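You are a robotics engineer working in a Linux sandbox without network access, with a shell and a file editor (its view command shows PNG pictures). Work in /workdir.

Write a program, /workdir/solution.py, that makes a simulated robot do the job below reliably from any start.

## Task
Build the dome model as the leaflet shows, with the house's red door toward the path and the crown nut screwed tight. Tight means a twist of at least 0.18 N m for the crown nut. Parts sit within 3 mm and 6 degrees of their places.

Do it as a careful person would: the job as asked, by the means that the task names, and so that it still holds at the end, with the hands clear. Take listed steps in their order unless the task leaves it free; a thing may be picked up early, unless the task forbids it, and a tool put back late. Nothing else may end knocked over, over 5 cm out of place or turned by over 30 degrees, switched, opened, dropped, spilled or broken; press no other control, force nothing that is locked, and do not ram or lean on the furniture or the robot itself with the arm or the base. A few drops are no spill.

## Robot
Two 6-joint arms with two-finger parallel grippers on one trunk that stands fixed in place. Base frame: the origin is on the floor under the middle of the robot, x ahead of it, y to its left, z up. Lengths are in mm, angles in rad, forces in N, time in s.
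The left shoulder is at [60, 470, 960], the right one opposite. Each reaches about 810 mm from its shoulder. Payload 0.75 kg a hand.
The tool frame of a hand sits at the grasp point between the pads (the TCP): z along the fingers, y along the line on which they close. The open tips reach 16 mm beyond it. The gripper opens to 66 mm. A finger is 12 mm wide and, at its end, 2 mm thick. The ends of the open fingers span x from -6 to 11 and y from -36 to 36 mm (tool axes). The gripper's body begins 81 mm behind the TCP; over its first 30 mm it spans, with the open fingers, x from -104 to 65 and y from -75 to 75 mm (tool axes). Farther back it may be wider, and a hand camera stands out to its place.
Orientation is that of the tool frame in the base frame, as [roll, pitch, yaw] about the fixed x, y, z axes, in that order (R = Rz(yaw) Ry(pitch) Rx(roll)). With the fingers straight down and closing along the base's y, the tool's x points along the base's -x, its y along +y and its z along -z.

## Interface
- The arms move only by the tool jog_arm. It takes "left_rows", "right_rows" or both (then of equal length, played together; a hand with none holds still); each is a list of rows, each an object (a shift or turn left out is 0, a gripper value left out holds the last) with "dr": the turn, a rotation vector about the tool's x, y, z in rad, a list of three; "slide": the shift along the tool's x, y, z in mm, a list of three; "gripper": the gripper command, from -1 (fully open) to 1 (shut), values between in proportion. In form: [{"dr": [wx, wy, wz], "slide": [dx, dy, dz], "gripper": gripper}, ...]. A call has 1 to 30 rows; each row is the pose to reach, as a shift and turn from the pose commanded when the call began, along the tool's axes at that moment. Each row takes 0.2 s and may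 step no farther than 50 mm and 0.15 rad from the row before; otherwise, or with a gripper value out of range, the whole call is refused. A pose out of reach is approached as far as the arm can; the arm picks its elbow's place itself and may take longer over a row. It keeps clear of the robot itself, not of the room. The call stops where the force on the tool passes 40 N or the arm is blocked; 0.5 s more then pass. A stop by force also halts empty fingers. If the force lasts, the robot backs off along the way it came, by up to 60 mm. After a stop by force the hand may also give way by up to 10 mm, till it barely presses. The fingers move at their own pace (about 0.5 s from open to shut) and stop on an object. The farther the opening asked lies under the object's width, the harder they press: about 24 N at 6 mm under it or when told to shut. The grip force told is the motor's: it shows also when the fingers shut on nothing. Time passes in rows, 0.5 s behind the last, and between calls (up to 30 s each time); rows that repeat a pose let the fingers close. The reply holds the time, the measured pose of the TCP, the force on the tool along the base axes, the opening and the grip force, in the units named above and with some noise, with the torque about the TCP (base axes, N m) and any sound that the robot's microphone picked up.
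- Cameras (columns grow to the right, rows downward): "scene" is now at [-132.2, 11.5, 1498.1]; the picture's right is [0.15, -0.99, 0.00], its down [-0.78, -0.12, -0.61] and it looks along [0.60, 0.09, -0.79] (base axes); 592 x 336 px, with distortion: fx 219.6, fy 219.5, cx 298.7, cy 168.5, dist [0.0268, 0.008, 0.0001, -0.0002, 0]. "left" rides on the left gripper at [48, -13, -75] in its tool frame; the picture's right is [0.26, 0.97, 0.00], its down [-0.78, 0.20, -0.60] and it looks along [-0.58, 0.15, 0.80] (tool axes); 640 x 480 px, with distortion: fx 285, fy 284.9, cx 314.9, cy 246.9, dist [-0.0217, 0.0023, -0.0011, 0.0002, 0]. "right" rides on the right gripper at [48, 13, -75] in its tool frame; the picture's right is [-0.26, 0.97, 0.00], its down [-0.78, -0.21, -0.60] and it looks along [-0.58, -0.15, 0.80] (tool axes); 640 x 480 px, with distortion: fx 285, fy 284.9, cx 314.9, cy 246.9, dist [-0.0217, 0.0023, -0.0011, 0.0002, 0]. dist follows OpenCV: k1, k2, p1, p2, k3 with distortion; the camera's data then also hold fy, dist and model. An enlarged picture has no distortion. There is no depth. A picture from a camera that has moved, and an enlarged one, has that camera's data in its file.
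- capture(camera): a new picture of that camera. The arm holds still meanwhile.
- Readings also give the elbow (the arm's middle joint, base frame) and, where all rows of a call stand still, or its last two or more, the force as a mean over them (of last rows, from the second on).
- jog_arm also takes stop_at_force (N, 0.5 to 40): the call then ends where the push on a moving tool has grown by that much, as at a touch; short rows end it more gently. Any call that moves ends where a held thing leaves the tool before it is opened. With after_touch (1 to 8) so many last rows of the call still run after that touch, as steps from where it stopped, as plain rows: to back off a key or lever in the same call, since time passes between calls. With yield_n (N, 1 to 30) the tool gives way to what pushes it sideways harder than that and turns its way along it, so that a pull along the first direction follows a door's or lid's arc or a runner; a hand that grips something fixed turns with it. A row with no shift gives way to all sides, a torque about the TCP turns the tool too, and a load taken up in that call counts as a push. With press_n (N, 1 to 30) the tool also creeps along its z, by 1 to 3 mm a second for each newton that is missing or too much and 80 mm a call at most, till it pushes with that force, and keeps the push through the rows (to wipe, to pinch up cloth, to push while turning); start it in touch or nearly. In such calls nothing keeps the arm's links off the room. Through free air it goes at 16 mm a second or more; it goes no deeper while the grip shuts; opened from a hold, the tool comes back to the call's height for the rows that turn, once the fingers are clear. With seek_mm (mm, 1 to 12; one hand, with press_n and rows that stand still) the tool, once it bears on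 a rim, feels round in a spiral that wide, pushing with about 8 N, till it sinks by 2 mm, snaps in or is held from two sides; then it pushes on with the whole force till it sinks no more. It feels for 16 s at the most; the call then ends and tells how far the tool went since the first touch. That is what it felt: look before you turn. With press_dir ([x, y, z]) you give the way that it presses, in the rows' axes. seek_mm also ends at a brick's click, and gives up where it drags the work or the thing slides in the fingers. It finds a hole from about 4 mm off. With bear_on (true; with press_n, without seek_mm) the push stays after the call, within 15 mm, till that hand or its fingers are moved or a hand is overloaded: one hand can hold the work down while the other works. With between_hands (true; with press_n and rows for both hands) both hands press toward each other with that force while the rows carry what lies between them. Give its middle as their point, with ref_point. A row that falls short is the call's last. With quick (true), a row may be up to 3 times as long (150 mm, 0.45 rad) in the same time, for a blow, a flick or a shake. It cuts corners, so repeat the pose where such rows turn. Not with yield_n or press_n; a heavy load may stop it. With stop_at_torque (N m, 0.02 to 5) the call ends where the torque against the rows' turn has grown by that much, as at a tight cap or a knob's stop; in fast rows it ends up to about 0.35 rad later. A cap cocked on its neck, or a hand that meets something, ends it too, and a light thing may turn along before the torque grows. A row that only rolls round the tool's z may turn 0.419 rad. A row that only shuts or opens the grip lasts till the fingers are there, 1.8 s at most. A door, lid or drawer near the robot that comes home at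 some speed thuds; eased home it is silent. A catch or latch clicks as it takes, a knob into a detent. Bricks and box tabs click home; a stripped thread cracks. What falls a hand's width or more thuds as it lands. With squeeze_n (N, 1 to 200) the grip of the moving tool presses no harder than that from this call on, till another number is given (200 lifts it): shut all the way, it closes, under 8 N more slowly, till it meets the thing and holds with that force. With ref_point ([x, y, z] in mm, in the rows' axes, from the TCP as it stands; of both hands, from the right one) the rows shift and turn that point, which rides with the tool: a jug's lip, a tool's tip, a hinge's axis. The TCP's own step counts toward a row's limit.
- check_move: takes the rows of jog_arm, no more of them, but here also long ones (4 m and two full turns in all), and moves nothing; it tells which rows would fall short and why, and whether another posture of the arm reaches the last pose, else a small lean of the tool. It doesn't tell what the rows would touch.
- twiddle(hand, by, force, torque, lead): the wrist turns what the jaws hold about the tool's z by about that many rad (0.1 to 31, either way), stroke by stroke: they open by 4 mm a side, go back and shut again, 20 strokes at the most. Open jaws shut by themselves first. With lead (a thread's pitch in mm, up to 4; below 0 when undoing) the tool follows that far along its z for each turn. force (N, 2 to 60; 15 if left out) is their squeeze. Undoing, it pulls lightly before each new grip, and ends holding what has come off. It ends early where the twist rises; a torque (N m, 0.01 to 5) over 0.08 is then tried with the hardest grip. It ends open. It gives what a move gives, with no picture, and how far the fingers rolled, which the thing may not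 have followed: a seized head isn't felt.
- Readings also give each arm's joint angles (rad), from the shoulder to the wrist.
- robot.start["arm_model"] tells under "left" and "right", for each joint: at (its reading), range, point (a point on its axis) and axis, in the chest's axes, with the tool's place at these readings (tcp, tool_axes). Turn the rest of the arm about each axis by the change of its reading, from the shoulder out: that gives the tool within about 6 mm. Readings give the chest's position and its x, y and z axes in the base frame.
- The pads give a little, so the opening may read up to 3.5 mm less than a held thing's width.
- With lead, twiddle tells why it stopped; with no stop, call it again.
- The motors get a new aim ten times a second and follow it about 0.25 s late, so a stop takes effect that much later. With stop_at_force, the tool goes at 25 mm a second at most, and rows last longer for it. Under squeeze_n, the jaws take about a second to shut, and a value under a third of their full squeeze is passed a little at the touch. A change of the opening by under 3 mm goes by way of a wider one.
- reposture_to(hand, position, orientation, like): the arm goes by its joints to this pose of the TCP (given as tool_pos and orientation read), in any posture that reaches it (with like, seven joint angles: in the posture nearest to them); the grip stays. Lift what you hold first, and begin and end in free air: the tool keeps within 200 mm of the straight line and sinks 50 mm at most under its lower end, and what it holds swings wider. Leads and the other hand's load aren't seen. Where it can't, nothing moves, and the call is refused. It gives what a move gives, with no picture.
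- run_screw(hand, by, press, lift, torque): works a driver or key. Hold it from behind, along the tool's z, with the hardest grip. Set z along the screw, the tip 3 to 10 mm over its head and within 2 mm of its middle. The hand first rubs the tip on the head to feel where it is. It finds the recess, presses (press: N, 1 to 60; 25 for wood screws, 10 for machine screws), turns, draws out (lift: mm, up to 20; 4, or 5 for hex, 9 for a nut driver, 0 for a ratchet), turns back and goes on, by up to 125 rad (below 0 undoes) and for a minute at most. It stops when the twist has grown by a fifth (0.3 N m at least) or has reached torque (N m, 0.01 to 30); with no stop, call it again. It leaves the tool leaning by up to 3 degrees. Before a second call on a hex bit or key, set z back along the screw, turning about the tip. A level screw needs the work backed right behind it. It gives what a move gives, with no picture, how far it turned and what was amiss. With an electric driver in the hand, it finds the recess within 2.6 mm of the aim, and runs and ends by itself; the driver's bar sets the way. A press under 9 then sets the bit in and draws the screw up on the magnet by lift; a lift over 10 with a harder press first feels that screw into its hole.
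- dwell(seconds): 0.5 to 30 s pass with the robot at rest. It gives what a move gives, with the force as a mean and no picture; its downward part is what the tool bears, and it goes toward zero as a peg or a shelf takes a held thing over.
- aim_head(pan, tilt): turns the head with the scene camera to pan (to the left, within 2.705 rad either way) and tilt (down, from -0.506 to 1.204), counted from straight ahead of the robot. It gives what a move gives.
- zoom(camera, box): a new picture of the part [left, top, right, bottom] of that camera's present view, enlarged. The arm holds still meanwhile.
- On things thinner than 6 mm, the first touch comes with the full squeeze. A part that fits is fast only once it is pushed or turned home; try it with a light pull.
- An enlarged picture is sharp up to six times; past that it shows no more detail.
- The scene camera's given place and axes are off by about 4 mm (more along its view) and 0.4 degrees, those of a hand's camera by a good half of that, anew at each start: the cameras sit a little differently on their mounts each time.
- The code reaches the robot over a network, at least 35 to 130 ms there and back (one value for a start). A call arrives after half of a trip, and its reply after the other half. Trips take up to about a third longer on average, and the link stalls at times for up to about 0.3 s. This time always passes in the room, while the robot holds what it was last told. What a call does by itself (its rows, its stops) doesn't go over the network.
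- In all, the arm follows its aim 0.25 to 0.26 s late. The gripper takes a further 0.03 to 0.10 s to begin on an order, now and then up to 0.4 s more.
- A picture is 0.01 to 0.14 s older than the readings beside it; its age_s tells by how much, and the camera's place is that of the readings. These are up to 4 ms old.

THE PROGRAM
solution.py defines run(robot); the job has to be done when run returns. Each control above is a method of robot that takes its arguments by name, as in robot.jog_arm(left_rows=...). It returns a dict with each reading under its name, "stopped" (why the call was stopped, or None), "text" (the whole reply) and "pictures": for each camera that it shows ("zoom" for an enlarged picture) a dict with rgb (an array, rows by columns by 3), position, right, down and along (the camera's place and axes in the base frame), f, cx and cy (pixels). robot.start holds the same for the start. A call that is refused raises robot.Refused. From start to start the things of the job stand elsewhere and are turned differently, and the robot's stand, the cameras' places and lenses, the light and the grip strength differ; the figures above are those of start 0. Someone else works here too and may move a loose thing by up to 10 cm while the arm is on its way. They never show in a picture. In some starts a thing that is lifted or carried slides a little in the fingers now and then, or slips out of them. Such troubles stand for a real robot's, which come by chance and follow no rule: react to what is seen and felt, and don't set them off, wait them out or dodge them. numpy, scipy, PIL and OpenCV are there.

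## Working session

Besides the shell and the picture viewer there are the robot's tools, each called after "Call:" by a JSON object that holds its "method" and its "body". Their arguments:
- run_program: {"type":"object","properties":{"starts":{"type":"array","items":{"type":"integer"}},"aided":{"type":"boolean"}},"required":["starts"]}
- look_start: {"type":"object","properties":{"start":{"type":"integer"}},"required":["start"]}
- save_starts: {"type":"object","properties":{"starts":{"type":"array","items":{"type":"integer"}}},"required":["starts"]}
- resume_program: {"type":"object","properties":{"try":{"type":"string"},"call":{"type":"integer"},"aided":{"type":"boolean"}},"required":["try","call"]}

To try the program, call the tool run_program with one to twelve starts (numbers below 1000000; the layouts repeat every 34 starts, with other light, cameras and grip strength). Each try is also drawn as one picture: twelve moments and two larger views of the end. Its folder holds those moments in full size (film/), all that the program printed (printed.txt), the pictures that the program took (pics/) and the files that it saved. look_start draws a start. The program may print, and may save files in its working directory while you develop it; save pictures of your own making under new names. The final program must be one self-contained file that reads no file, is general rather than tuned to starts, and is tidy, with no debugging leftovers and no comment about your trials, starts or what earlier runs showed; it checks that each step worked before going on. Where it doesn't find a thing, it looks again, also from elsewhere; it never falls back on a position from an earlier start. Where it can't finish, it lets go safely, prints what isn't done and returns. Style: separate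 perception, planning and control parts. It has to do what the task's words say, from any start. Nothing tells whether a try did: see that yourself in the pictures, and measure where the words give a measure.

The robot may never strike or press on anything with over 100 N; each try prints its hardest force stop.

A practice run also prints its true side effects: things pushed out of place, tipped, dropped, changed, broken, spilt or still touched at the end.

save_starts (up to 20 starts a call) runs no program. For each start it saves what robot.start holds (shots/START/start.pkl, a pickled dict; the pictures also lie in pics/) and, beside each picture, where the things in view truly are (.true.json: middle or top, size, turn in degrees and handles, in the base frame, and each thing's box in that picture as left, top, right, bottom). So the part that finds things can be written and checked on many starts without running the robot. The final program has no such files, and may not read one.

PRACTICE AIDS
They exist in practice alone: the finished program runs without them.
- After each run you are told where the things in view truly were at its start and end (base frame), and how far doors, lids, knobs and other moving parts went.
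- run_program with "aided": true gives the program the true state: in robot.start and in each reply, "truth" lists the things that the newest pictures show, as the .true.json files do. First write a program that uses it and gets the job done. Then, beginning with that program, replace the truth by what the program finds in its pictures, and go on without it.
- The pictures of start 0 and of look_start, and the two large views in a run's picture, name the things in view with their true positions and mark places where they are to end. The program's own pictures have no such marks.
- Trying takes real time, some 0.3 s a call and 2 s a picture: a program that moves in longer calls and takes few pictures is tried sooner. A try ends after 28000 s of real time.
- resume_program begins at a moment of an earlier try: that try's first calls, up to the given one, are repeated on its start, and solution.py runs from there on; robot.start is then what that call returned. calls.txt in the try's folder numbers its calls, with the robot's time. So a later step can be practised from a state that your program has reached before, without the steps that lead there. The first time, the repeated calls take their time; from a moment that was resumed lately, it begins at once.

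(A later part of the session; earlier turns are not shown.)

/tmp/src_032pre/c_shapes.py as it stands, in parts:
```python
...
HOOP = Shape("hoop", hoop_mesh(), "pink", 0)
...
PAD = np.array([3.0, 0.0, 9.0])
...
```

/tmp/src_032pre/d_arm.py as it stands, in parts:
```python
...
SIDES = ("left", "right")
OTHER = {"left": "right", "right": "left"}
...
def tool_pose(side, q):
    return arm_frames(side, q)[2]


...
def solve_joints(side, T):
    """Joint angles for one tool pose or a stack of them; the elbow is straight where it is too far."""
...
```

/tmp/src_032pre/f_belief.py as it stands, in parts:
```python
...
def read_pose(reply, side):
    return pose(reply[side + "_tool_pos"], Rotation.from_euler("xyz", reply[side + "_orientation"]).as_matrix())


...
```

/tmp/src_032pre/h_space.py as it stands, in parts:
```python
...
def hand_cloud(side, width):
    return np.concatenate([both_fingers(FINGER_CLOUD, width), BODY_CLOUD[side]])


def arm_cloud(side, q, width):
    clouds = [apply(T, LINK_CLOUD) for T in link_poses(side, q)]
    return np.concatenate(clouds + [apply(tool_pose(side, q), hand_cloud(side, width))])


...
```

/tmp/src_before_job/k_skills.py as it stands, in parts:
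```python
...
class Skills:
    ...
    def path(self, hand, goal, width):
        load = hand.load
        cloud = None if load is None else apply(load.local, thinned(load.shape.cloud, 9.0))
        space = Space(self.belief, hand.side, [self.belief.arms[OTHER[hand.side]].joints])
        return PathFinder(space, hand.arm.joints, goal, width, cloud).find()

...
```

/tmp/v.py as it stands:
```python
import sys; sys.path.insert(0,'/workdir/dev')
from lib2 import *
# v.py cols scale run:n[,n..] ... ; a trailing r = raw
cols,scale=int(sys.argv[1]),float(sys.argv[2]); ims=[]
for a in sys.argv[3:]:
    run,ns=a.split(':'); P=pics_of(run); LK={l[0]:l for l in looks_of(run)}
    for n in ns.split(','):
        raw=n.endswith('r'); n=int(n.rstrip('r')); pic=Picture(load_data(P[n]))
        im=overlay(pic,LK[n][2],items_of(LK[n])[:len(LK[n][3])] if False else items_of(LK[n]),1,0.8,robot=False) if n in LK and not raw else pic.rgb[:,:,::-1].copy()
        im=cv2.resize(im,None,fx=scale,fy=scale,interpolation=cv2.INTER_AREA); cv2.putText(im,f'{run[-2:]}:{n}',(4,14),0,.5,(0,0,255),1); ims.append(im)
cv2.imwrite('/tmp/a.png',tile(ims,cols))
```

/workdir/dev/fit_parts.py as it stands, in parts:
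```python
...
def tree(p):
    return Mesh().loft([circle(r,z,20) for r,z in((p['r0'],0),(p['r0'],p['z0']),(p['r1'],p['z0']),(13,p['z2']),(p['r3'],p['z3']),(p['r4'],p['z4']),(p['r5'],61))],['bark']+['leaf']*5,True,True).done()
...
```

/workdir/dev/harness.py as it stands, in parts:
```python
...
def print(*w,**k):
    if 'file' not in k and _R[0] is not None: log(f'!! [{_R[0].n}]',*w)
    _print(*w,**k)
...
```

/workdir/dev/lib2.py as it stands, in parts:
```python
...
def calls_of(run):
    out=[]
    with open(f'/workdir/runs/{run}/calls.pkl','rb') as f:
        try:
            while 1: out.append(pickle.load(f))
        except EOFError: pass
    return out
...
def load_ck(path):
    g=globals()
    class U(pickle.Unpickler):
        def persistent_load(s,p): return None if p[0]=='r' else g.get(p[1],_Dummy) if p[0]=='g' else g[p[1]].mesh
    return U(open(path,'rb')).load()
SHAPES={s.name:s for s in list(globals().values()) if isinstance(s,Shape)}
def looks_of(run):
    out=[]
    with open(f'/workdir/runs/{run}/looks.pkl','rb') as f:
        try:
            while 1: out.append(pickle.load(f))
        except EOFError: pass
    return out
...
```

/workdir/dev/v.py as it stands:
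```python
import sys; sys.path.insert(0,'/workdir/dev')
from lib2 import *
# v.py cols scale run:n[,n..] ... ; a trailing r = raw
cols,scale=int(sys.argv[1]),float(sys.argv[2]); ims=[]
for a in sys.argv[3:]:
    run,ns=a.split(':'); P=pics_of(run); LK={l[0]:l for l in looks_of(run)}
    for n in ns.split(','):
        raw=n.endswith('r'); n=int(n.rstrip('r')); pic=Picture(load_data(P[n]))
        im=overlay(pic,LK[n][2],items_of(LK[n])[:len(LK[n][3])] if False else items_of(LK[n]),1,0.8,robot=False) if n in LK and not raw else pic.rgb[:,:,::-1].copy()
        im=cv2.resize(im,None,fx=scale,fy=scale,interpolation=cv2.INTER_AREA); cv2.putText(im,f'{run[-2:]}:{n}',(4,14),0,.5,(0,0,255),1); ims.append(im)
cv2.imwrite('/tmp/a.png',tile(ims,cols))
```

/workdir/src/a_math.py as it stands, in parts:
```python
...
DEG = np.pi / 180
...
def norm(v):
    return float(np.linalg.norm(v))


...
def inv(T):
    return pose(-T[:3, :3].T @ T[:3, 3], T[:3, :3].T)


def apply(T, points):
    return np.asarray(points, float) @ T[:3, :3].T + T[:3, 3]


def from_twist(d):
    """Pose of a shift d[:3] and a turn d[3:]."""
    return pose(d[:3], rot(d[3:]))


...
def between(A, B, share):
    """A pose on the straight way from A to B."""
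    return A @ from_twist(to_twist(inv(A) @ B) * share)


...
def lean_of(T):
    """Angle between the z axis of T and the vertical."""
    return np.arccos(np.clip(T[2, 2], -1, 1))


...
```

```bash
cd /workdir; grep -n "!!" runs/031_start1/log.txt runs/031_start14/log.txt runs/031_start8/log.txt; grep -B12 -A3 "do not get round" runs/031_start1/log.txt | cut -c1-170;  grep -B12 -A3 "do not get round" runs/031_start14/log.txt| cut -c1-170; grep -B22 -A14 "do not show as" runs/031_start8/log.txt | cut -c1-200
```

```text
runs/031_start1/log.txt:436:!! [592] Setback: the fingers do not get round the nut
runs/031_start1/log.txt:562:!! [755] The model is built and the crown nut is tight.
runs/031_start14/log.txt:419:!! [546] Setback: the fingers do not get round the nut
runs/031_start14/log.txt:518:!! [701] The model is built and the crown nut is tight.
runs/031_start8/log.txt:345:!! [433] Setback: the hoop and its place do not show as expected
runs/031_start8/log.txt:473:!! [611] The model is built and the crown nut is tight.
   [575] look left: hoop:0.80/247 base:0.73/120 rib:0.73/68 mast:0.78/66 rib:0.51/51 rib:0.75/46 rib:0.79/41 nut:0.42/37 rib:0.75/19
   nut True 144.26 mast [-0.07 -0.29 17.78 -0.2   0.05] base [-1.37 -7.48 -0.21]
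   swing right -45.0 440.0 365.0 left
   [578] stroke 75 to 365 twist -0.02 w 23.6 23.9 [-2.07 -0.39 -0.83]
   [579] look left: hoop:0.79/251 base:0.79/125 rib:0.74/64 rib:0.55/53 mast:0.76/45 rib:0.73/45 rib:0.83/41 rib:0.74/41 nut:0.38/31
   nut True 144.1 mast [ 0.02 -0.13 17.81 -0.37 -0.02] base [-1.88 -7.23 -0.36]
   [583] stroke 75 to 365 twist -0.07 w 25.0 22.9 [-0.12  0.04  1.8 ]
   [584] look left: hoop:0.79/252 base:0.78/119 rib:0.74/67 mast:0.79/65 rib:0.56/57 rib:0.73/49 rib:0.85/41 nut:0.29/30 rib:0.65/15
   nut True 143.9 mast [ 0.01 -0.16 17.65 -0.51 -0.17] base [-2.15 -7.05 -0.24]
   [586] stroke 75 to 365 twist -0.08 w 23.6 22.5 [ 0.02 -0.43 -0.95]
   [587] look left: hoop:0.71/256 base:0.72/120 rib:0.75/68 mast:0.79/67 rib:0.56/52 rib:0.72/50 rib:0.85/40 nut:0.43/25 rib:0.79/16
   nut True 143.64 mast [ 0.02 -0.16 17.73 -0.39 -0.3 ] base [-2.78 -6.92 -0.24]
!! [592] Setback: the fingers do not get round the nut
== checkpoint 592 recover
   [598] look scene: rack:0.79/233 base:0.73/229 hoop:0.82/151 rib:0.79/37 house:0.47/31 rib:0.82/29 mast:0.81/27 rib:0.69/25 rib:0.81/22 rib:0.78/18 roof:0.44/17 tree:0.
   [599] look scene: base:0.74/239 hoop:0.82/147 rib:0.81/37 rib:0.79/35 house:0.53/32 rib:0.69/27 mast:0.81/24 rib:0.64/22 rib:0.75/18 roof:0.54/17 tree:0.68/14 rib:0.85
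   [522] look left: base:0.79/142 nut:0.80/51 mast:0.84/41
   placed crown nut [ 0.06 -0.1   0.    0.07  0.19 -0.03] misfit 0.05
== checkpoint 522 screw
   [528] look right: hoop:0.81/163 base:0.74/95 rack:0.77/74 rib:0.83/49 rib:0.78/46 mast:0.74/35 rib:0.73/32 rib:0.83/30 tree:0.78/29 rib:0.80/25 roof:0.65/23 nut:0.73/2
   [529] look left: hoop:0.85/193 base:0.85/68 rib:0.83/66 rib:0.81/50 nut:0.82/49 rib:0.81/17 mast:0.82/12 rib:0.73/12
   [531] look left: hoop:0.85/176 base:0.85/68 rib:0.83/66 nut:0.81/50 rib:0.81/48 rib:0.80/39 rib:0.86/25 mast:0.81/22 rib:0.62/7
   [532] look right: hoop:0.84/171 base:0.83/126 rib:0.83/68 rib:0.81/61 mast:0.80/54 rib:0.84/48 rib:0.83/45 rib:0.72/41 nut:0.70/33
   nut True 144.13 mast [-0.02 -0.13 17.87 -0.25  0.17] base [-4.25 -7.59 -0.58]
   swing left -40.0 380.0 255.0 right
   [539] stroke 125 to 255 twist 0.15 w 23.5 19.7 [ 0.31 -0.01  0.78]
   [540] look right: hoop:0.85/166 base:0.83/122 rib:0.83/70 rib:0.83/57 rib:0.83/51 mast:0.84/48 rib:0.79/47 rib:0.76/45 nut:0.65/29
   nut True 143.83 mast [-0.02 -0.12 17.98  0.17 -0.66] base [-4.05 -7.69 -0.58]
!! [546] Setback: the fingers do not get round the nut
== checkpoint 546 recover
   [552] look scene: base:0.74/234 rack:0.80/213 hoop:0.79/155 rib:0.81/36 rib:0.79/34 rib:0.69/29 house:0.33/28 rib:0.71/28 mast:0.80/19 roof:0.31/18 rib:0.85/15 tree:0.
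   [553] look scene: base:0.78/237 hoop:0.80/158 house:0.41/35 rib:0.68/34 rib:0.85/34 roof:0.38/29 rib:0.76/27 rib:0.77/25 mast:0.85/23 rib:0.81/20 tree:0.82/13 rib:0.80
   [407] seat [-0.62  0.37  0.29 -0.24  0.23 -0.25] stray 1.0 True
   [410] look left: base:0.71/294 rib:0.75/58 mast:0.59/15
   [411] look right: base:0.68/285 rib:0.71/143 mast:0.81/80
   placed rib 6 [-0.35  0.13  0.17 -0.16  0.09  0.03] misfit 0.15
== checkpoint 411 hoop
   [412] look scene: base:0.72/217 rack:0.80/132 rib:0.68/36 mast:0.76/33 rib:0.80/29 house:0.22/27 rib:0.81/23 roof:0.54/21 rib:0.83/15
   [413] look scene: base:0.73/235 hoop:0.82/69 rib:0.73/35 rib:0.82/34 house:0.31/30 mast:0.76/28 rib:0.85/23 roof:0.64/22 nut:0.85/19 rib:0.81/16
[413] step hoop pick 0.87 right [-104.66   28.04   11.  ] 7.3 0.8s
   [415] look right: hoop:0.84/282 nut:0.85/37 base:0.57/31
   [418] look right: hoop:0.85/166
   [420] grip 6.0 7.3 31.0 [-0.79 -0.25 -0.58 -0.   -0.34 -0.07]
   [422] look right: hoop:0.86/108
   in hand True [-0.47  0.22  0.54  0.44  0.06 -0.34] w 6.0
[422] step hoop set in -0.10 0.0s
   [425] look right: base:0.01/167 hoop:0.00/129
   [426] look right: base:0.01/172 hoop:0.66/102
   in hand True [ 2.85  0.6   1.1  -1.   -4.59  7.93] w 7.6
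   [428] look left: base:0.00/288 hoop:0.63/176 rack:0.67/128 rib:0.08/62 rib:0.02/49 rib:0.02/44 rib:0.00/36 mast:0.04/32 roof:0.00/21 house:0.00/15
   [430] look right: base:0.01/173 hoop:0.05/113
   [431] look left: hoop:0.11/268 base:0.00/204
   [432] look right: base:0.01/171 hoop:0.55/104
   [433] look left: hoop:0.20/265 base:0.00/206
!! [433] Setback: the hoop and its place do not show as expected
== checkpoint 433 recover
   [438] look scene: base:0.03/252 rack:0.78/222 mast:0.00/37 rib:0.04/34 rib:0.08/33 rib:0.00/30 rib:0.02/30 house:0.00/28 roof:0.03/23 rib:0.00/23 rib:0.00/14
   [439] look scene: base:0.02/278 rib:0.05/37 rib:0.06/35 rib:0.00/33 mast:0.00/31 house:0.00/30 rib:0.02/28 roof:0.01/24 rib:0.00/22 nut:0.84/21 rib:0.00/16
   [440] look scene: base:0.02/277
   [441] look scene: base:0.02/277
   [442] look scene: rack:0.78/216
   [443] admit scene base True [0.68] [369.38 142.42 760.52] [-0.  0.  1.] 4
   [445] look left: base:0.64/284 rack:0.71/254 rib:0.74/60 rib:0.75/56 mast:0.63/45 rib:0.81/42 rib:0.33/29 roof:0.74/24 house:0.51/21 rib:0.71/21 rib:0.82/19 tree:0.73/18 nut:0.54/12
   [446] look left: base:0.67/286 rib:0.78/101 rib:0.79/89 rib:0.81/70 mast:0.65/68 rib:0.32/52 roof:0.81/44 rib:0.76/43 tree:0.75/28 rib:0.74/27 house:0.77/16 tree:0.64/13
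   [447] look scene: base:0.79/285 rib:0.85/62 rib:0.83/60 rib:0.81/59 rib:0.78/42 mast:0.82/41 roof:0.55/39 rib:0.76/32 house:0.51/25 rib:0.47/24 tree:0.82/16 tree:0.86/15
   inspect house 0.22 roof 0.21 right tree 0.17 left tree 0.16 mast 0.21 rib 1 0.31 rib 2 0.19 rib 3 0.12 rib 4 0.29 rib 5 0.20 rib 6 0.05
== checkpoint 447 hoop
[447] step hoop set in 0.61 0.0s
   [450] look right: base:0.68/168 hoop:0.02/96
```

```bash
cd /workdir; python3 dev/v.py 3 0.66 031_start8:422r,425r,428r,413r,438r,447r; sed -n 420,428p runs/031_start8/calls.txt | cut -c1-200; cat src/h_space.py
```

```text
420 606.4 s jog_arm
421 608.4 s jog_arm
422 608.5 s zoom
423 614.4 s jog_arm
424 619.2 s jog_arm
425 619.3 s zoom
426 619.5 s zoom
427 624.4 s jog_arm
428 624.5 s zoom
# =============================================================================
# Planning: free space and paths
# =============================================================================

class Solids:
    """Convex solids, each given by its corners."""

    def __init__(self, corner_sets):
        hulls = [np.unique(ConvexHull(corners).equations.round(5), axis=0) for corners in corner_sets]
        self.planes, self.firsts = np.concatenate(hulls), np.cumsum([0] + [len(h) for h in hulls[:-1]])
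        self.corners = np.concatenate(corner_sets)
        self.middle, self.half = (self.corners.max(0) + self.corners.min(0)) / 2, np.ptp(self.corners, axis=0) / 2

    def gap(self, points, most):
        """Distance to the nearest of the points, up to most; below zero if one is inside."""
        near = np.abs(points - self.middle) < self.half + most
        points = points[near[:, 0] & near[:, 1] & near[:, 2]]
        if not len(points):
            return most
        heights = self.planes[:, :3] @ points.T + self.planes[:, 3:]
        return min(most, np.maximum.reduceat(heights, self.firsts).min())


def box_corners(low, high):
    return np.array(list(itertools.product(*zip(low, high))), float)


FINGER_SOLIDS = Solids([FINGERS[1].points[:24], FINGERS[1].points[20:]])
BODY_SOLIDS = {side: Solids([box_corners(*box) for box in HAND_BOXES + (camera_box(side),)]) for side in SIDES}
FINGER_CLOUD = surface_points(FINGERS[1], 7.0)
BODY_CLOUD = {side: surface_points(boxes_mesh(HAND_BOXES + (camera_box(side),)), 14.0) for side in SIDES}
LINK_CLOUD = surface_points(LINK_MESH, 22.0)
BODY_MARGIN, LINK_RADIUS = 4.0, 50.0


def hand_gap(side, points, width, most):
    """Clearance of a hand to points in its tool's frame."""
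    folded = points.copy()
    folded[:, 1] = np.abs(folded[:, 1]) - width / 2
    return min(FINGER_SOLIDS.gap(folded, most), BODY_SOLIDS[side].gap(points, most + BODY_MARGIN) - BODY_MARGIN)


def both_fingers(points, width):
    points = points + (0, width / 2, 0)
    return np.concatenate([points, points * (1, -1, 1)])


def hand_cloud(side, width):
    return np.concatenate([both_fingers(FINGER_CLOUD, width), BODY_CLOUD[side]])


def arm_cloud(side, q, width):
    clouds = [apply(T, LINK_CLOUD) for T in link_poses(side, q)]
    return np.concatenate(clouds + [apply(tool_pose(side, q), hand_cloud(side, width))])


def segment_gaps(points, a, b):
    """Distances of points to a straight line between a and b."""
    share = np.clip((points - a) @ (b - a) / ((b - a) @ (b - a)), 0, 1)
    return np.linalg.norm(points - a - share[:, None] * (b - a), axis=1)


class Space:
    """All that one arm has to keep clear of. The other arm counts at each of the postures given for it."""

    MOST = 60.0

    def __init__(self, belief, side, postures=(), skip=()):
        self.side, other = side, belief.arms[OTHER[side]]
        self.middle, self.table = belief.table.pose[:2, 3], belief.table.pose[2, 3]
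        things = [thing for thing in belief.things if thing not in skip and thing.parent not in belief.arms.values()]
        clouds = [apply(thing.pose, thing.shape.cloud) for thing in things]
        for q in postures:
            clouds.append(arm_cloud(other.side, q, other.width))
            T = tool_pose(other.side, q)
            clouds += [apply(T @ thing.local, thing.shape.cloud) for thing in belief.held(other) if thing not in skip]
        points = np.concatenate(clouds + [belief.cameras["scene"].pose[None, :3, 3]])
        self.points = points[points[:, 2] > self.table + 1]
        self.sparse = thinned(self.points, 20.0)
        self.tree = cKDTree(self.points)

    def floor(self, points):
        """Height of what is not modelled: the table, the robot's own deck and the things behind the model."""
        x, y = points[:, 0], points[:, 1]
        return np.maximum.reduce([
            np.full(len(x), self.table),
            np.minimum(850, 850 + 4 * (190 - x)),
            np.minimum(1010, 1010 + 4 * (100 - np.hypot(x - 60, np.abs(y) - 470))),
            np.minimum(self.table + 280, self.table + 4 * (x - self.middle[0] - 215))])

    def height(self, points):
        return float((points[:, 2] - self.floor(points)).min())

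    def hand_gap(self, T, width, most=MOST):
        local = (self.points - T[:3, 3]) @ T[:3, :3]
        return min(hand_gap(self.side, local, width, most),
                   self.height(apply(T, both_fingers(FINGER_SOLIDS.corners, width))),
                   self.height(apply(T, BODY_SOLIDS[self.side].corners)) - BODY_MARGIN)

    def load_gap(self, points, most=MOST):
        return min(most, self.height(points), self.tree.query(points, distance_upper_bound=most)[0].min() - 4)

    def arm_gap(self, q, width, load=None, most=MOST):
        """Clearance of a whole arm; load is a cloud of points in its tool's frame."""
        _, points, T = arm_frames(self.side, q)
        elbow, wrist = points[2], points[3]
        links = min(segment_gaps(self.sparse, elbow, wrist).min(), self.height(np.array([elbow, wrist])))
        gap = min(links - LINK_RADIUS, self.hand_gap(T, width, most))
        if load is not None:
            load = apply(T, load)
            own = min(segment_gaps(load, elbow, wrist).min(), segment_gaps(load, points[1], elbow).min())
            gap = min(gap, own - LINK_RADIUS, self.load_gap(load, most))
        return gap


class PathFinder:
    """Finds a path in joint space. Near its ends it may come as close to things as the ends are."""

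    SCALE = np.array([550.0, 550.0, 450.0, 170.0, 220.0, 130.0])

    def __init__(self, space, start, goal, width, load=None):
        self.space, self.ends, self.width, self.load = space, (start, goal), width, load
        self.end_gaps = [space.arm_gap(q, width, load) for q in self.ends]
        self.random, self.margin = np.random.default_rng(1), 0.0

    def distance(self, a, b):
        return np.linalg.norm((a - b) * self.SCALE, axis=-1)

    def slack(self, q):
        needed = min([self.margin] + [gap - 3 + 0.12 * self.distance(q, end)
                                      for end, gap in zip(self.ends, self.end_gaps)])
        return self.space.arm_gap(q, self.width, self.load, max(needed, 0) + 30) - needed

    def free_share(self, a, b):
        """How much of the straight way from a to b is free."""
        length, gone, free = self.distance(a, b) + 1e-6, 0.0, 0.0
        while True:
            slack = self.slack(a + (b - a) * gone / length)
            if slack < 0:
                return free / length
            if gone >= length:
                return 1.0
            free, gone = gone, min(length, gone + 8 + 0.7 * slack)

    def is_free(self, path):
        return all(self.free_share(a, b) == 1 for a, b in zip(path, path[1:]))

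    def raised(self, q, height):
        """The same posture with the upper arm swung up by about so much."""
        reach = norm(tool_pose(self.space.side, q)[:2, 3] - SHOULDER[self.space.side][:2])
        return np.clip(q - np.eye(6)[1] * height / max(reach, 250), JOINT_LOW, JOINT_HIGH)

    def over_the_top(self):
        start, goal = self.ends
        for up, down in sorted(itertools.product((0, 60, 130, 220), repeat=2), key=sum):
            path = [start, self.raised(start, up), self.raised(goal, down), goal]
            if self.is_free(path):
                return path
        return None

    def by_trees(self, tries):
        """Grows a tree from each end till they meet."""
        trees = [([end], [-1]) for end in self.ends]
        low = np.maximum(np.minimum(*self.ends) - (0.5, 0.8, 0.6, 1, 0.8, 1), JOINT_LOW)
        high = np.minimum(np.maximum(*self.ends) + (0.5, 0.1, 0.6, 1, 0.8, 1), JOINT_HIGH)
        for turn in range(tries):
            aim = self.random.uniform(low, high)
            for nodes, parents in (trees[turn % 2], trees[1 - turn % 2]):
                nearest = int(np.argmin(self.distance(np.array(nodes), aim)))
                share = self.free_share(nodes[nearest], aim)
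                if share == 0:
                    break
                aim = nodes[nearest] + (aim - nodes[nearest]) * share
                nodes.append(aim)
                parents.append(nearest)
            else:
                if share == 1:
                    return self.branch(*trees[0])[::-1] + self.branch(*trees[1])[1:]
        return None

    @staticmethod
    def branch(nodes, parents):
        chain = [len(nodes) - 1]
        while chain[-1]:
            chain.append(parents[chain[-1]])
        return [nodes[i] for i in chain]

    def shortened(self, path):
        for _ in range(40 if len(path) > 2 else 0):
            i, j = np.sort(self.random.choice(len(path) - 1, 2, replace=False))
            a, b = (path[k] + (path[k + 1] - path[k]) * self.random.random() for k in (i, j))
            if self.free_share(a, b) == 1:
                path = path[:i + 1] + [a, b] + path[j + 1:]
        return path

    def find(self):
        for self.margin in (45.0, 28.0):
            path = self.over_the_top()
            if path:
                return path
        for self.margin in (35.0, 20.0):
            path = self.by_trees(250)
            if path:
                return self.shortened(path)
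        return None
```

View /tmp/a.png

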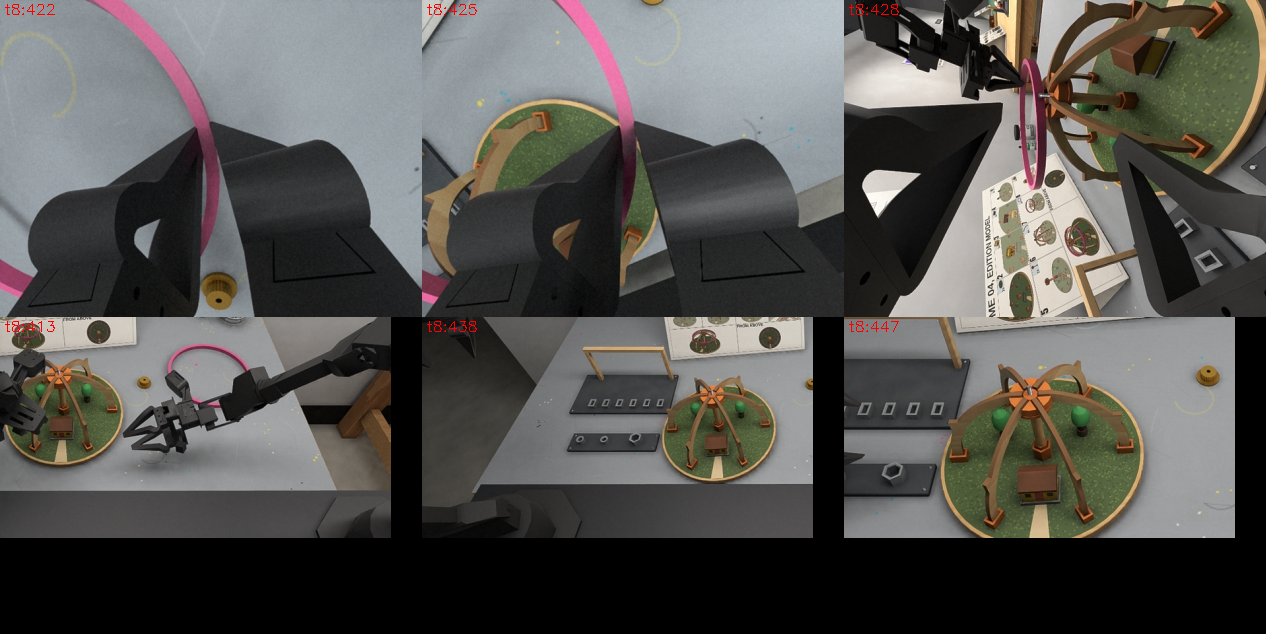

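```bash
cd /workdir; cat > /tmp/t6.py <<'P'
import sys; sys.path.insert(0,'/workdir/dev')
from lib2 import *
run='031_start8'; C={c[0]:c for c in calls_of(run)}; LK={l[0]:l for l in looks_of(run)}
for n in range(419,434):
    c=C[n]; r=c[3]
    if c[1]=='jog_arm':
        s='left' if 'left_rows' in c[2] else 'right'
        print(n,s,len(c[2][s+'_rows']),r[s+'_tool_pos'],r[s+'_orientation'],r[s+'_contact_force'],r[s+'_width'],r['stopped'],r['clock'])
th={s:T for s,T,q in LK[422][3]}; print(th['base'],th['hoop']); 
j=load_ck(f'/workdir/runs/{run}/ck_411.pkl'); b=j.belief
T=read_pose(C[421][3],'right'); local=inv(tool_pose('right',LK[422][4]['right'][0]))@th['hoop']
dome=np.concatenate([apply(TT,SHAPES[s].cloud) for s,TT,q in LK[422][3] if s!='hoop']); tree=cKDTree(dome)
for n in (423,424):
    for row in C[n][2]['right_rows']:
        Tr=T@from_twist(np.r_[row['slide'],row['dr']]); H=Tr@local; pts=apply(H,HOOP.cloud)
        print(n,Tr[:3,3].round(),H[:3,3].round(),'lean %.0f'%(lean_of(H)/DEG),'gap %.0f'%tree.query(pts)[0].min(), 'hand %.0f'%tree.query(apply(Tr,hand_cloud('right',7)))[0].min())
    T=Tr
print([T[:3,3] for s,T,q in LK[447][3] if s=='base'])
P
python3 /tmp/t6.py; tail -5 runs/031_start8/printed.txt; ls runs/031_start8/film
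```

```text
419 right 3 [450.5, -248.7, 759.9] [3.133, -0.351, -1.875] [-0.3, 0.1, 2.7] 27.0 None 605.4
420 right 1 [450.7, -249.9, 759.4] [3.135, -0.353, -1.876] [1.7, 1.5, 4.4] 6.0 None 606.4
421 right 7 [451.8, -249.0, 801.7] [3.126, -0.349, -1.871] [2.8, 1.7, -5.1] 6.0 None 608.4
423 left 20 [290.4, 561.6, 1089.4] [3.114, -0.018, -2.78] [0.5, -0.3, -3.8] 14.2 None 614.4
424 right 21 [399.2, -14.8, 910.3] [-3.129, -0.339, -0.356] [-3.0, -11.9, -3.3] 7.6 None 619.2
427 left 19 [316.0, 292.6, 940.2] [-1.882, 0.093, -3.105] [1.3, 1.2, 2.7] 65.6 None 624.4
429 right 5 [402.2, -15.5, 898.9] [3.137, -0.413, -0.229] [11.2, 7.6, 1.1] 8.8 None 626.4
[[  1.     -0.012   0.002 422.977]
 [  0.012   1.     -0.001  98.297]
 [ -0.002   0.001   1.    739.45 ]
 [  0.      0.      0.      1.   ]] [[   1.      -0.002    0.004  558.346]
 [   0.002    1.      -0.001 -284.821]
 [  -0.004    0.001    1.     780.132]
 [   0.       0.       0.       1.   ]]
Setback: the hoop and its place do not show as expected
The model is built and the crown nut is tight.
00_0s.png
01_32s.png
02_72s.png
03_118s.png
04_175s.png
05_255s.png
06_321s.png
07_451s.png
08_624s.png
09_781s.png
10_920s.png
11_1052s.pngTraceback (most recent call last):
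  File "/tmp/t6.py", line 14, in <module>
    for row in C[n][2]['right_rows']:
               ~~~~~~~^^^^^^^^^^^^^^
KeyError: 'right_rows'
```

```bash
cd /workdir; sed -i 's/for n in (423,424):/for n in (424,):/' /tmp/t6.py; python3 /tmp/t6.py | tail -23; python3 - <<'P'
import sys; sys.path.insert(0,'/workdir/dev')
from lib2 import *
C={c[0]:c for c in calls_of('031_start8')}
print(C[424][3]['text']); print(C[423][3]['text'][:300])
P
```

```text
 [   0.       0.       0.       1.   ]]
424 [ 456. -246.  813.] [ 558. -282.  795.] lean 2 gap 67 hand 108
424 [ 460. -243.  829.] [ 563. -278.  812.] lean 3 gap 79 hand 113
424 [ 465. -239.  853.] [ 569. -274.  840.] lean 6 gap 102 hand 125
424 [ 466. -228.  860.] [ 572. -256.  848.] lean 7 gap 104 hand 119
424 [ 466. -217.  868.] [ 574. -237.  856.] lean 8 gap 108 hand 115
424 [ 464. -203.  863.] [ 573. -212.  851.] lean 7 gap 101 hand 99
424 [ 461. -188.  859.] [ 570. -186.  845.] lean 6 gap 96 hand 87
424 [ 458. -173.  862.] [ 567. -159.  847.] lean 6 gap 88 hand 83
424 [ 455. -157.  864.] [ 562. -133.  849.] lean 6 gap 67 hand 75
424 [ 451. -142.  867.] [ 555. -107.  852.] lean 6 gap 43 hand 66
424 [ 447. -126.  870.] [546. -81. 855.] lean 6 gap 26 hand 61
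424 [ 442. -111.  873.] [536. -56. 857.] lean 6 gap 7 hand 61
424 [436. -96. 876.] [524. -32. 860.] lean 5 gap 1 hand 68
424 [430. -81. 879.] [511.  -8. 863.] lean 5 gap 0 hand 61
424 [423. -66. 882.] [496.  14. 865.] lean 5 gap 0 hand 51
424 [415. -51. 885.] [480.  36. 868.] lean 4 gap 0 hand 42
424 [407. -37. 888.] [463.  56. 871.] lean 4 gap 1 hand 36
424 [400. -26. 891.] [449.  71. 873.] lean 3 gap 1 hand 37
424 [393. -15. 894.] [434.  85. 875.] lean 3 gap 13 hand 36
424 [386.  -5. 896.] [420.  97. 876.] lean 3 gap 17 hand 35
424 [384.  -3. 897.] [417. 100. 877.] lean 2 gap 15 hand 35
[array([369.188, 142.43 , 739.598])]
clock: 619.2
left_tool_pos: [290.6, 561.7, 1090.5]
left_orientation: [3.114, -0.014, -2.78]
left_contact_force: [1.3, -0.1, -2.5]
left_ft_torque: [0.11, -0.1, 0.02]
left_width: 14.2
left_grip_force: 0.1
left_joint angles: [-0.356, -0.353, 0.0, 1.829, -0.028, 1.679, 0.002]
left_elbow: [15.2, 453.0, 1262.0]
right_tool_pos: [399.2, -14.8, 910.3]
right_orientation: [-3.129, -0.339, -0.356]
right_contact_force: [-3.0, -11.9, -3.3]
right_ft_torque: [0.07, 0.05, -0.3]
right_width: 7.6
right_grip_force: 30.6
right_joint angles: [1.045, 0.775, 0.0, 0.911, -0.339, 1.395, -1.693]
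right_elbow: [187.0, -251.9, 1132.9]
right joints allow a turn about the tool's z of: [4.712, -1.222]
chest position: [0.3, -0.1, 959.9]
chest axes: [[1.0, 0.0, -0.0001], [0.0, 1.0, 0.0001], [0.0001, -0.0001, 1.0]]
head pan, tilt: [0.0, 0.848]
clock: 614.4
left_tool_pos: [290.4, 561.6, 1089.4]
left_orientation: [3.114, -0.018, -2.78]
left_contact_force: [0.5, -0.3, -3.8]
left_ft_torque: [0.11, -0.15, 0.02]
left_width: 14.2
left_grip_force: 0.1
left_joint angles: [-0.356, -0.351, 0.0, 1.833, -0.028, 1.679, 0.002]
left_elbow: [16.0, 453.1, 
```

```bash
cd /workdir; cat > dev/audit.py <<'P'
import sys; sys.path.insert(0,'/workdir/dev')
from lib2 import *
# audit.py run... : smallest gaps in the middle of long moves (by the belief at the last look)
def audit(run,limit=8):
    C=calls_of(run); LK={l[0]:l for l in looks_of(run)}; last=None; err={}; prev=None; loads={}; out=[]
    for n,name,a,r,dt in C:
        if n in LK and prev is not None:
            last=LK[n]
            for s in SIDES:
                err[s]=last[4][s][0]-solve_joints(s,read_pose(prev,s)); loads[s]=None
                if prev[s+'_grip_force']>8 and prev[s+'_width']>2:
                    T=tool_pose(s,last[4][s][0]); p=apply(T,PAD)
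                    d=[np.linalg.norm(apply(TT,SHAPES[k].cloud)-p,axis=1).min() for k,TT,_ in last[3]]
                    i=int(np.argmin(d))
                    if d[i]<20: loads[s]=(i,inv(T)@last[3][i][1])
        if name=='jog_arm' and last is not None:
            s='left' if 'left_rows' in a else 'right'; rows=a[s+'_rows']
            T0=read_pose(prev,s); Ts=[T0@from_twist(np.r_[w['slide'],w['dr']]) for w in rows]
            length=sum(norm(x[:3,3]-y[:3,3]) for x,y in zip([T0]+Ts,Ts))
            if length>110 and not(a.get('squeeze_n')) and rows[0].get('gripper')!=1:
                fix=inv(Ts[-1])@read_pose(r,s); held=[v[0] for v in loads.values() if v]
                pts=np.concatenate([apply(TT,SHAPES[k].cloud) for i,(k,TT,_) in enumerate(last[3]) if i not in held]); tree=cKDTree(pts)
                o=OTHER[s]; qo=solve_joints(o,read_pose(prev,o))+err[o]; oc=arm_cloud(o,qo,prev[o+'_width']); ot=cKDTree(oc)
                g=[]
                for k,T in enumerate(Ts):
                    T=T@between(np.eye(4),fix,(k+1)/len(Ts)); q=solve_joints(s,T)+err[s]; T=tool_pose(s,q); w=max(prev[s+'_width'],r[s+'_width'])
                    ac=arm_cloud(s,q,w); lc=apply(T@loads[s][1],SHAPES[last[3][loads[s][0]][0]].cloud) if loads[s] else ac[:1]+1000
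                    table=[TT for k_,TT,_ in last[3] if k_=='base'] ; z=table[0][2,3] if table else 0
                    g.append([tree.query(ac,distance_upper_bound=99)[0].min(),tree.query(lc,distance_upper_bound=99)[0].min(),ot.query(np.r_[ac,lc],distance_upper_bound=99)[0].min(),min(ac[:,2].min(),lc[:,2].min())-z])
                g=np.minimum(np.array(g),99); ends=np.minimum(g[0],g[-1])
                if ((g.min(0)<limit)&(g.min(0)<ends-2)).any(): print(run,n,s,last[3][loads[s][0]][0] if loads[s] else '-','min',g.min(0).round(),'ends',ends.round(),'force',r[s+'_contact_force'])
        if 'left_width' in r: prev=r
for run in sys.argv[2:]: audit(os.path.basename(run),float(sys.argv[1]))
P
time python3 dev/audit.py 12 runs/031_start*; cat src/i_grasps.py | sed -n '/^class Hold/,$p'
```

```text
031_start1 69 right house min [ 5.  0. 48. 13.] ends [10.  1. 62. 18.] force [8.5, 5.0, -2.4]
031_start1 376 right rib min [14.  0. 80.  6.] ends [19.  0. 91. 10.] force [1.7, 0.1, 0.2]
031_start10 228 left rib min [ 8.  0. 99. 16.] ends [15.  1. 99. 21.] force [-6.1, 7.2, -3.0]
031_start11 69 right house min [ 6.  0. 84. 15.] ends [10.  0. 94. 18.] force [9.9, 6.9, -5.4]
031_start11 141 right tree min [13.  0. 44. 12.] ends [21.  1. 60. 20.] force [2.9, 2.1, 3.0]
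031_start11 177 left tree min [15.  1. 99. 12.] ends [20.  1. 99. 17.] force [-3.9, 4.7, 0.7]
031_start11 274 right rib min [ 1.  0. 72. 10.] ends [15.  1. 89. 18.] force [3.5, 1.9, -3.7]
031_start11 276 right rib min [ 9.  0. 74. -0.] ends [14.  1. 85. 10.] force [-0.2, 0.7, 3.6]
031_start11 355 left rib min [ 1.  0. 78.  8.] ends [15.  1. 98. 18.] force [4.0, -2.2, -1.1]
031_start12 344 left rib min [ 5.  0. 77. 22.] ends [20.  0. 90. 27.] force [4.0, -1.0, -3.7]
031_start13 235 right rib min [ 2.  0. 69.  2.] ends [11.  0. 69.  5.] force [-1.4, -0.6, 7.2]
031_start14 297 left rib min [ 2.  0. 80. 22.] ends [17.  1. 97. 27.] force [5.9, -3.6, -3.8]
031_start3 356 left rib min [12.  0. 88.  9.] ends [22.  0. 99. 17.] force [-6.3, 3.8, 2.7]
031_start3 593 right nut min [ 1.  0. 47. 99.] ends [ 6.  1. 62. 99.] force [-11.1, -7.9, -1.2]
031_start6 145 left tree min [ 1.  0. 56.  1.] ends [ 9.  1. 60.  8.] force [1.5, -0.9, 4.4]
031_start7 167 right tree min [15.  1. 99. 12.] ends [21.  1. 99. 18.] force [3.0, 3.5, 1.4]
031_start8 230 left rib min [12.  0. 73.  8.] ends [19.  0. 85. 16.] force [6.0, -5.6, 10.6]
031_start8 424 right hoop min [41.  0. 99. 53.] ends [41. 18. 99. 53.] force [-3.0, -11.9, -3.3]
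031_start9 277 right rib min [ 6.  0. 99.  8.] ends [18.  0. 99. 18.] force [1.1, 0.1, 2.0]
031_start9 340 left rib min [ 1.  0. 77. 16.] ends [17.  1. 96. 23.] force [-0.5, 0.0, 0.6]
class Hold:
    """A hand on a thing: the tool's pose in the thing's frame."""

    def __init__(self, side, tool, width):
        self.side, self.tool, self.width = side, tool, width


class Step:
    """The next step on a thing's way, with the cost of the whole way.

    Its kind is "pick" (with a hold), "hand over" (to a hold, at a pose), "set down" or "set in" (at a pose).
    """

    def __init__(self, cost, kind=None, hold=None, at=None):
        self.cost, self.kind, self.hold, self.at = cost, kind, hold, at


MEETING_TURNS = Rotation.random(700, random_state=0).as_matrix()
SET_DOWN_COST = {HOUSE: 1.2, ROOF: 1.2, NUT: 1.2, TREE: 2.2, MAST: 5.0}
SET_DOWN_SPOTS = ([(-55, y, TURF) for y in (-68, 68)] + [(x, y, 0) for x, side in ((-150, 115), (-110, 160), (-50, 195))
                                                         for y in (-side, side)])
FREE_SPOTS = [(x, side * y, 0) for x in (-140, -80, -10) for y in (170, 240, 310, 380, 450) for side in (1, -1)]


class Router:
    """Plans how a thing gets to its place: which hand picks it up, and how it changes hands on the way."""

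    HANDOVER = 1.2

    def __init__(self, belief, thing, goal, failed=()):
        self.belief, self.thing, self.goal = belief, thing, goal
        self.grasps = grasps = grasps_of(thing.shape)
        self.spaces = {side: Space(belief, side, skip=[thing]) for side in SIDES}
        self.placing, self.retaking = {}, {}
        self.shunning = {side: np.zeros(len(grasps.tools)) for side in SIDES}
        for hold in failed:
            self.shunning[hold.side] += 0.8 * np.exp(-(grasps.unlike(hold.tool) / 0.7) ** 2)
        for side in SIDES:
            costs = place_costs(self.spaces[side], goal @ grasps.tools, grasps.widths) + grasps.costs
            self.placing[side] = np.repeat(costs.reshape(-1, grasps.copies).min(1), grasps.copies) + self.shunning[side]

    def hold(self, side, index):
        return Hold(side, self.grasps.tools[index], self.grasps.widths[index])

    def varied(self, costs, count, apart=0.3):
        """Indices of some cheap grasps that are unlike each other."""
        chosen, costs = [], costs.copy()
        while len(chosen) < count and np.isfinite(costs.min()):
            chosen.append(int(np.argmin(costs)))
            costs[self.grasps.unlike(self.grasps.tools[chosen[-1]]) < 1.5 * apart] = np.inf
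        return chosen

    def setting_in(self, hold):
        """The way straight to the cheapest of the equivalent goals."""
        goals = self.goal @ symmetry_turns(self.thing.shape)
        costs = place_costs(self.spaces[hold.side], goals @ hold.tool, np.full(len(goals), hold.width), ease=2.5)
        like = np.argmin(self.grasps.unlike(hold.tool))
        cost = costs.min() + self.grasps.costs[like] + self.shunning[hold.side][like] - 0.4
        return Step(cost, "set in", at=goals[np.argmin(costs)])

    @staticmethod
    def sharing_cost(giver, taker):
        """Cost of two hands being on the thing together; infinite if they would touch."""
        spare = 12.0
        for taker_back, giver_back in ((0, 0), (15, 0), (0, 15), (35, 0), (0, 35), (BACK, 0), (0, BACK)):
            T = inv(backed(taker.tool, taker_back)) @ backed(giver.tool, giver_back)
            for width in (giver.width, loosened(giver.width)):
                points = apply(T, hand_cloud(giver.side, width))
                spare = min(spare, hand_gap(taker.side, points, opening(taker.width), spare + 5) - 5)
                if spare < 0:
                    return np.inf
        return 0.6 * (1 - spare / 12) ** 2

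    def meeting(self, giver, taker):
        """The cheapest pose of the thing in the air that both hands reach, with its cost."""
        middle = (giver.tool[:3, 3] + taker.tool[:3, 3]) / 2
        x, _, table = self.belief.base.pose[:3, 3]
        poses = np.tile(np.eye(4), (4, len(MEETING_TURNS), 1, 1))
        poses[..., :3, :3] = MEETING_TURNS
        x = np.clip(x - 150, 320, 380)
        places = np.array([(x, 0, table + 210), (x, 70, table + 230), (x, -70, table + 230), (x, 0, table + 290)])
        poses[..., :3, 3] = places[:, None] - MEETING_TURNS @ middle
        poses = poses.reshape(-1, 4, 4)
        costs = (poses[:, :3, :3] @ middle + poses[:, :3, 3] - table - 210)[:, 2] / 400
        for hold in (giver, taker):
            costs = costs + posture_cost(hold.side, [poses @ hold.tool, poses @ backed(hold.tool, BACK)])
        for i in np.argsort(costs)[:25]:
            if np.isfinite(costs[i]) and self.can_meet(poses[i], giver, taker):
                return 0.5 * costs[i], poses[i]
        return np.inf, None

    def can_meet(self, T, giver, taker):
        if self.spaces["left"].load_gap(apply(T, self.thing.shape.cloud[::5]), 30) < 25:
            return False
        joints = {hold.side: solve_joints(hold.side, T @ hold.tool) for hold in (giver, taker)}
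        for side, q in joints.items():
            elbow, wrist = arm_frames(side, q)[1][2:4]
            other = arm_cloud(OTHER[side], joints[OTHER[side]], OPEN)
            if self.spaces[side].arm_gap(q, OPEN, most=35) < 30 or segment_gaps(other, elbow, wrist).min() < 80:
                return False
        return True

    def one_handover(self, giver, limit):
        """The cheapest way with one handover, if it costs less than a limit."""
        side, best, tried = OTHER[giver.side], Step(limit), 0
        for i in self.varied(self.placing[side], 60, 0.2):
            cost = self.placing[side][i] + self.HANDOVER
            if cost >= best.cost or tried >= 12:
                break
            taker = self.hold(side, i)
            cost += self.sharing_cost(giver, taker)
            if cost < best.cost:
                more, T = self.meeting(giver, taker)
                tried += 1
                if cost + more < best.cost:
                    best = Step(cost + more, "hand over", taker, T)
        return best

    def two_handovers(self, giver, limit):
        """Likewise, where the thing comes back to the hand that has it."""
        best, tried = Step(limit), 0
        least = self.placing[giver.side].min() + 2 * self.HANDOVER
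        weight = np.linalg.norm(self.grasps.tools[:, :3, 3] - self.thing.shape.centre, axis=1) / 300
        for i in self.varied(weight + self.grasps.costs / 10, 90, 0.5):
            if least >= best.cost or tried >= 8:
                break
            taker = self.hold(OTHER[giver.side], i)
            cost = self.HANDOVER + self.sharing_cost(giver, taker)
            if cost + least - self.HANDOVER < best.cost:
                more, T = self.meeting(giver, taker)
                if T is not None:
                    rest = self.one_handover(taker, best.cost - cost - more)
                    tried += 1
                    if rest.kind:
                        best = Step(cost + more + rest.cost, "hand over", taker, T)
        return best

    def retaking_cost(self, T):
        """Cost of the way on for the thing where it stands at T."""
        turn = wrap(yaw_of(T), 2 * np.pi / (self.thing.shape.symmetry or 24))
        key = (*T[:3, 3].round(), round(turn, 2))
        if key not in self.retaking:
            tools = T @ self.grasps.tools
            self.retaking[key] = min(pick_costs(self.spaces[side], tools, self.grasps.widths, self.placing[side]).min()
                                     for side in SIDES)
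        return self.retaking[key]

    def setting_down(self, giver, limit):
        """Likewise, where the thing is stood up on the way and picked up anew."""
        best, space, shape = Step(limit), self.spaces[giver.side], self.thing.shape
        first = SET_DOWN_COST.get(shape, np.inf)
        least = first + min(costs.min() for costs in self.placing.values())
        for spot in SET_DOWN_SPOTS if least < limit else ():
            T = self.belief.base.pose @ pose(spot)
            if space.tree.query(apply(T, shape.cloud[::3] + 14 * UP))[0].min() < 13:
                continue
            poses = T @ np.array([pose(R=rot_z(turn)) for turn in np.arange(0, 360, 30) * DEG])
            costs = place_costs(space, poses @ giver.tool, np.full(len(poses), giver.width))
            for i in np.flatnonzero(costs + least < best.cost):
                cost = first + costs[i] + self.retaking_cost(poses[i])
                if cost < best.cost:
                    best = Step(cost, "set down", at=poses[i])
        return best

    def onward(self, hold):
        """The next step for a thing that is held; its kind is None if there is no way."""
        best = self.setting_in(hold)
        best = best if np.isfinite(best.cost) else Step(np.inf)
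        for way in (self.one_handover, self.setting_down, self.two_handovers):
            step = way(hold, best.cost)
            best = step if step.kind else best
        return best

    def laying_down(self, hold):
        """A pose on the table in which to leave the held thing: at rest if that can be, else as it hangs."""
        shape, space = self.thing.shape, self.spaces[hold.side]
        R = self.thing.pose[:3, :3]
        hanging = pose((*-(R @ shape.centre)[:2], -(shape.mesh.points @ R[2]).min()), R)
        turns = np.array([pose(R=rot_z(turn)) for turn in np.arange(0, 360, 30) * DEG])
        for rests in (rest_poses(shape), [hanging], [lifted(hanging, 15)]):
            poses = np.concatenate([self.belief.table.pose @ pose(spot) @ turns @ rest for spot in FREE_SPOTS for rest in rests])
            costs = posture_cost(hold.side, [poses @ hold.tool])
            for T in poses[np.argsort(costs)[:np.isfinite(costs).sum()]]:
                if (space.tree.query(apply(T, shape.cloud[::5]), distance_upper_bound=30)[0].min() > 20
                        and np.isfinite(place_costs(space, (T @ hold.tool)[None], [hold.width], ease=1.0)[0])):
                    return Step(0, "set down", at=T)
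        return Step(np.inf)

    def pick(self):
        """The first step for a thing that stands or lies about."""
        tools = self.thing.pose @ self.grasps.tools
        picking = {side: pick_costs(self.spaces[side], tools, self.grasps.widths, self.shunning[side]) for side in SIDES}
        best = Step(np.inf)
        for side in SIDES:
            costs = picking[side] + self.placing[side]
            if costs.min() < best.cost:
                best = Step(costs.min(), "pick", self.hold(side, np.argmin(costs)))
        for way, choices in ((self.setting_down, 3), (self.one_handover, 8), (self.two_handovers, 2)):
            for side in SIDES:
                costs = picking[side] + self.grasps.costs / 10
                for i in self.varied(costs, choices, 0.4):
                    rest = way(self.hold(side, i), best.cost - costs[i])
                    if rest.kind:
                        best = Step(costs[i] + rest.cost, "pick", self.hold(side, i))
        return best
real	1m19.001s
user	1m19.087s
sys	0m0.079s
```

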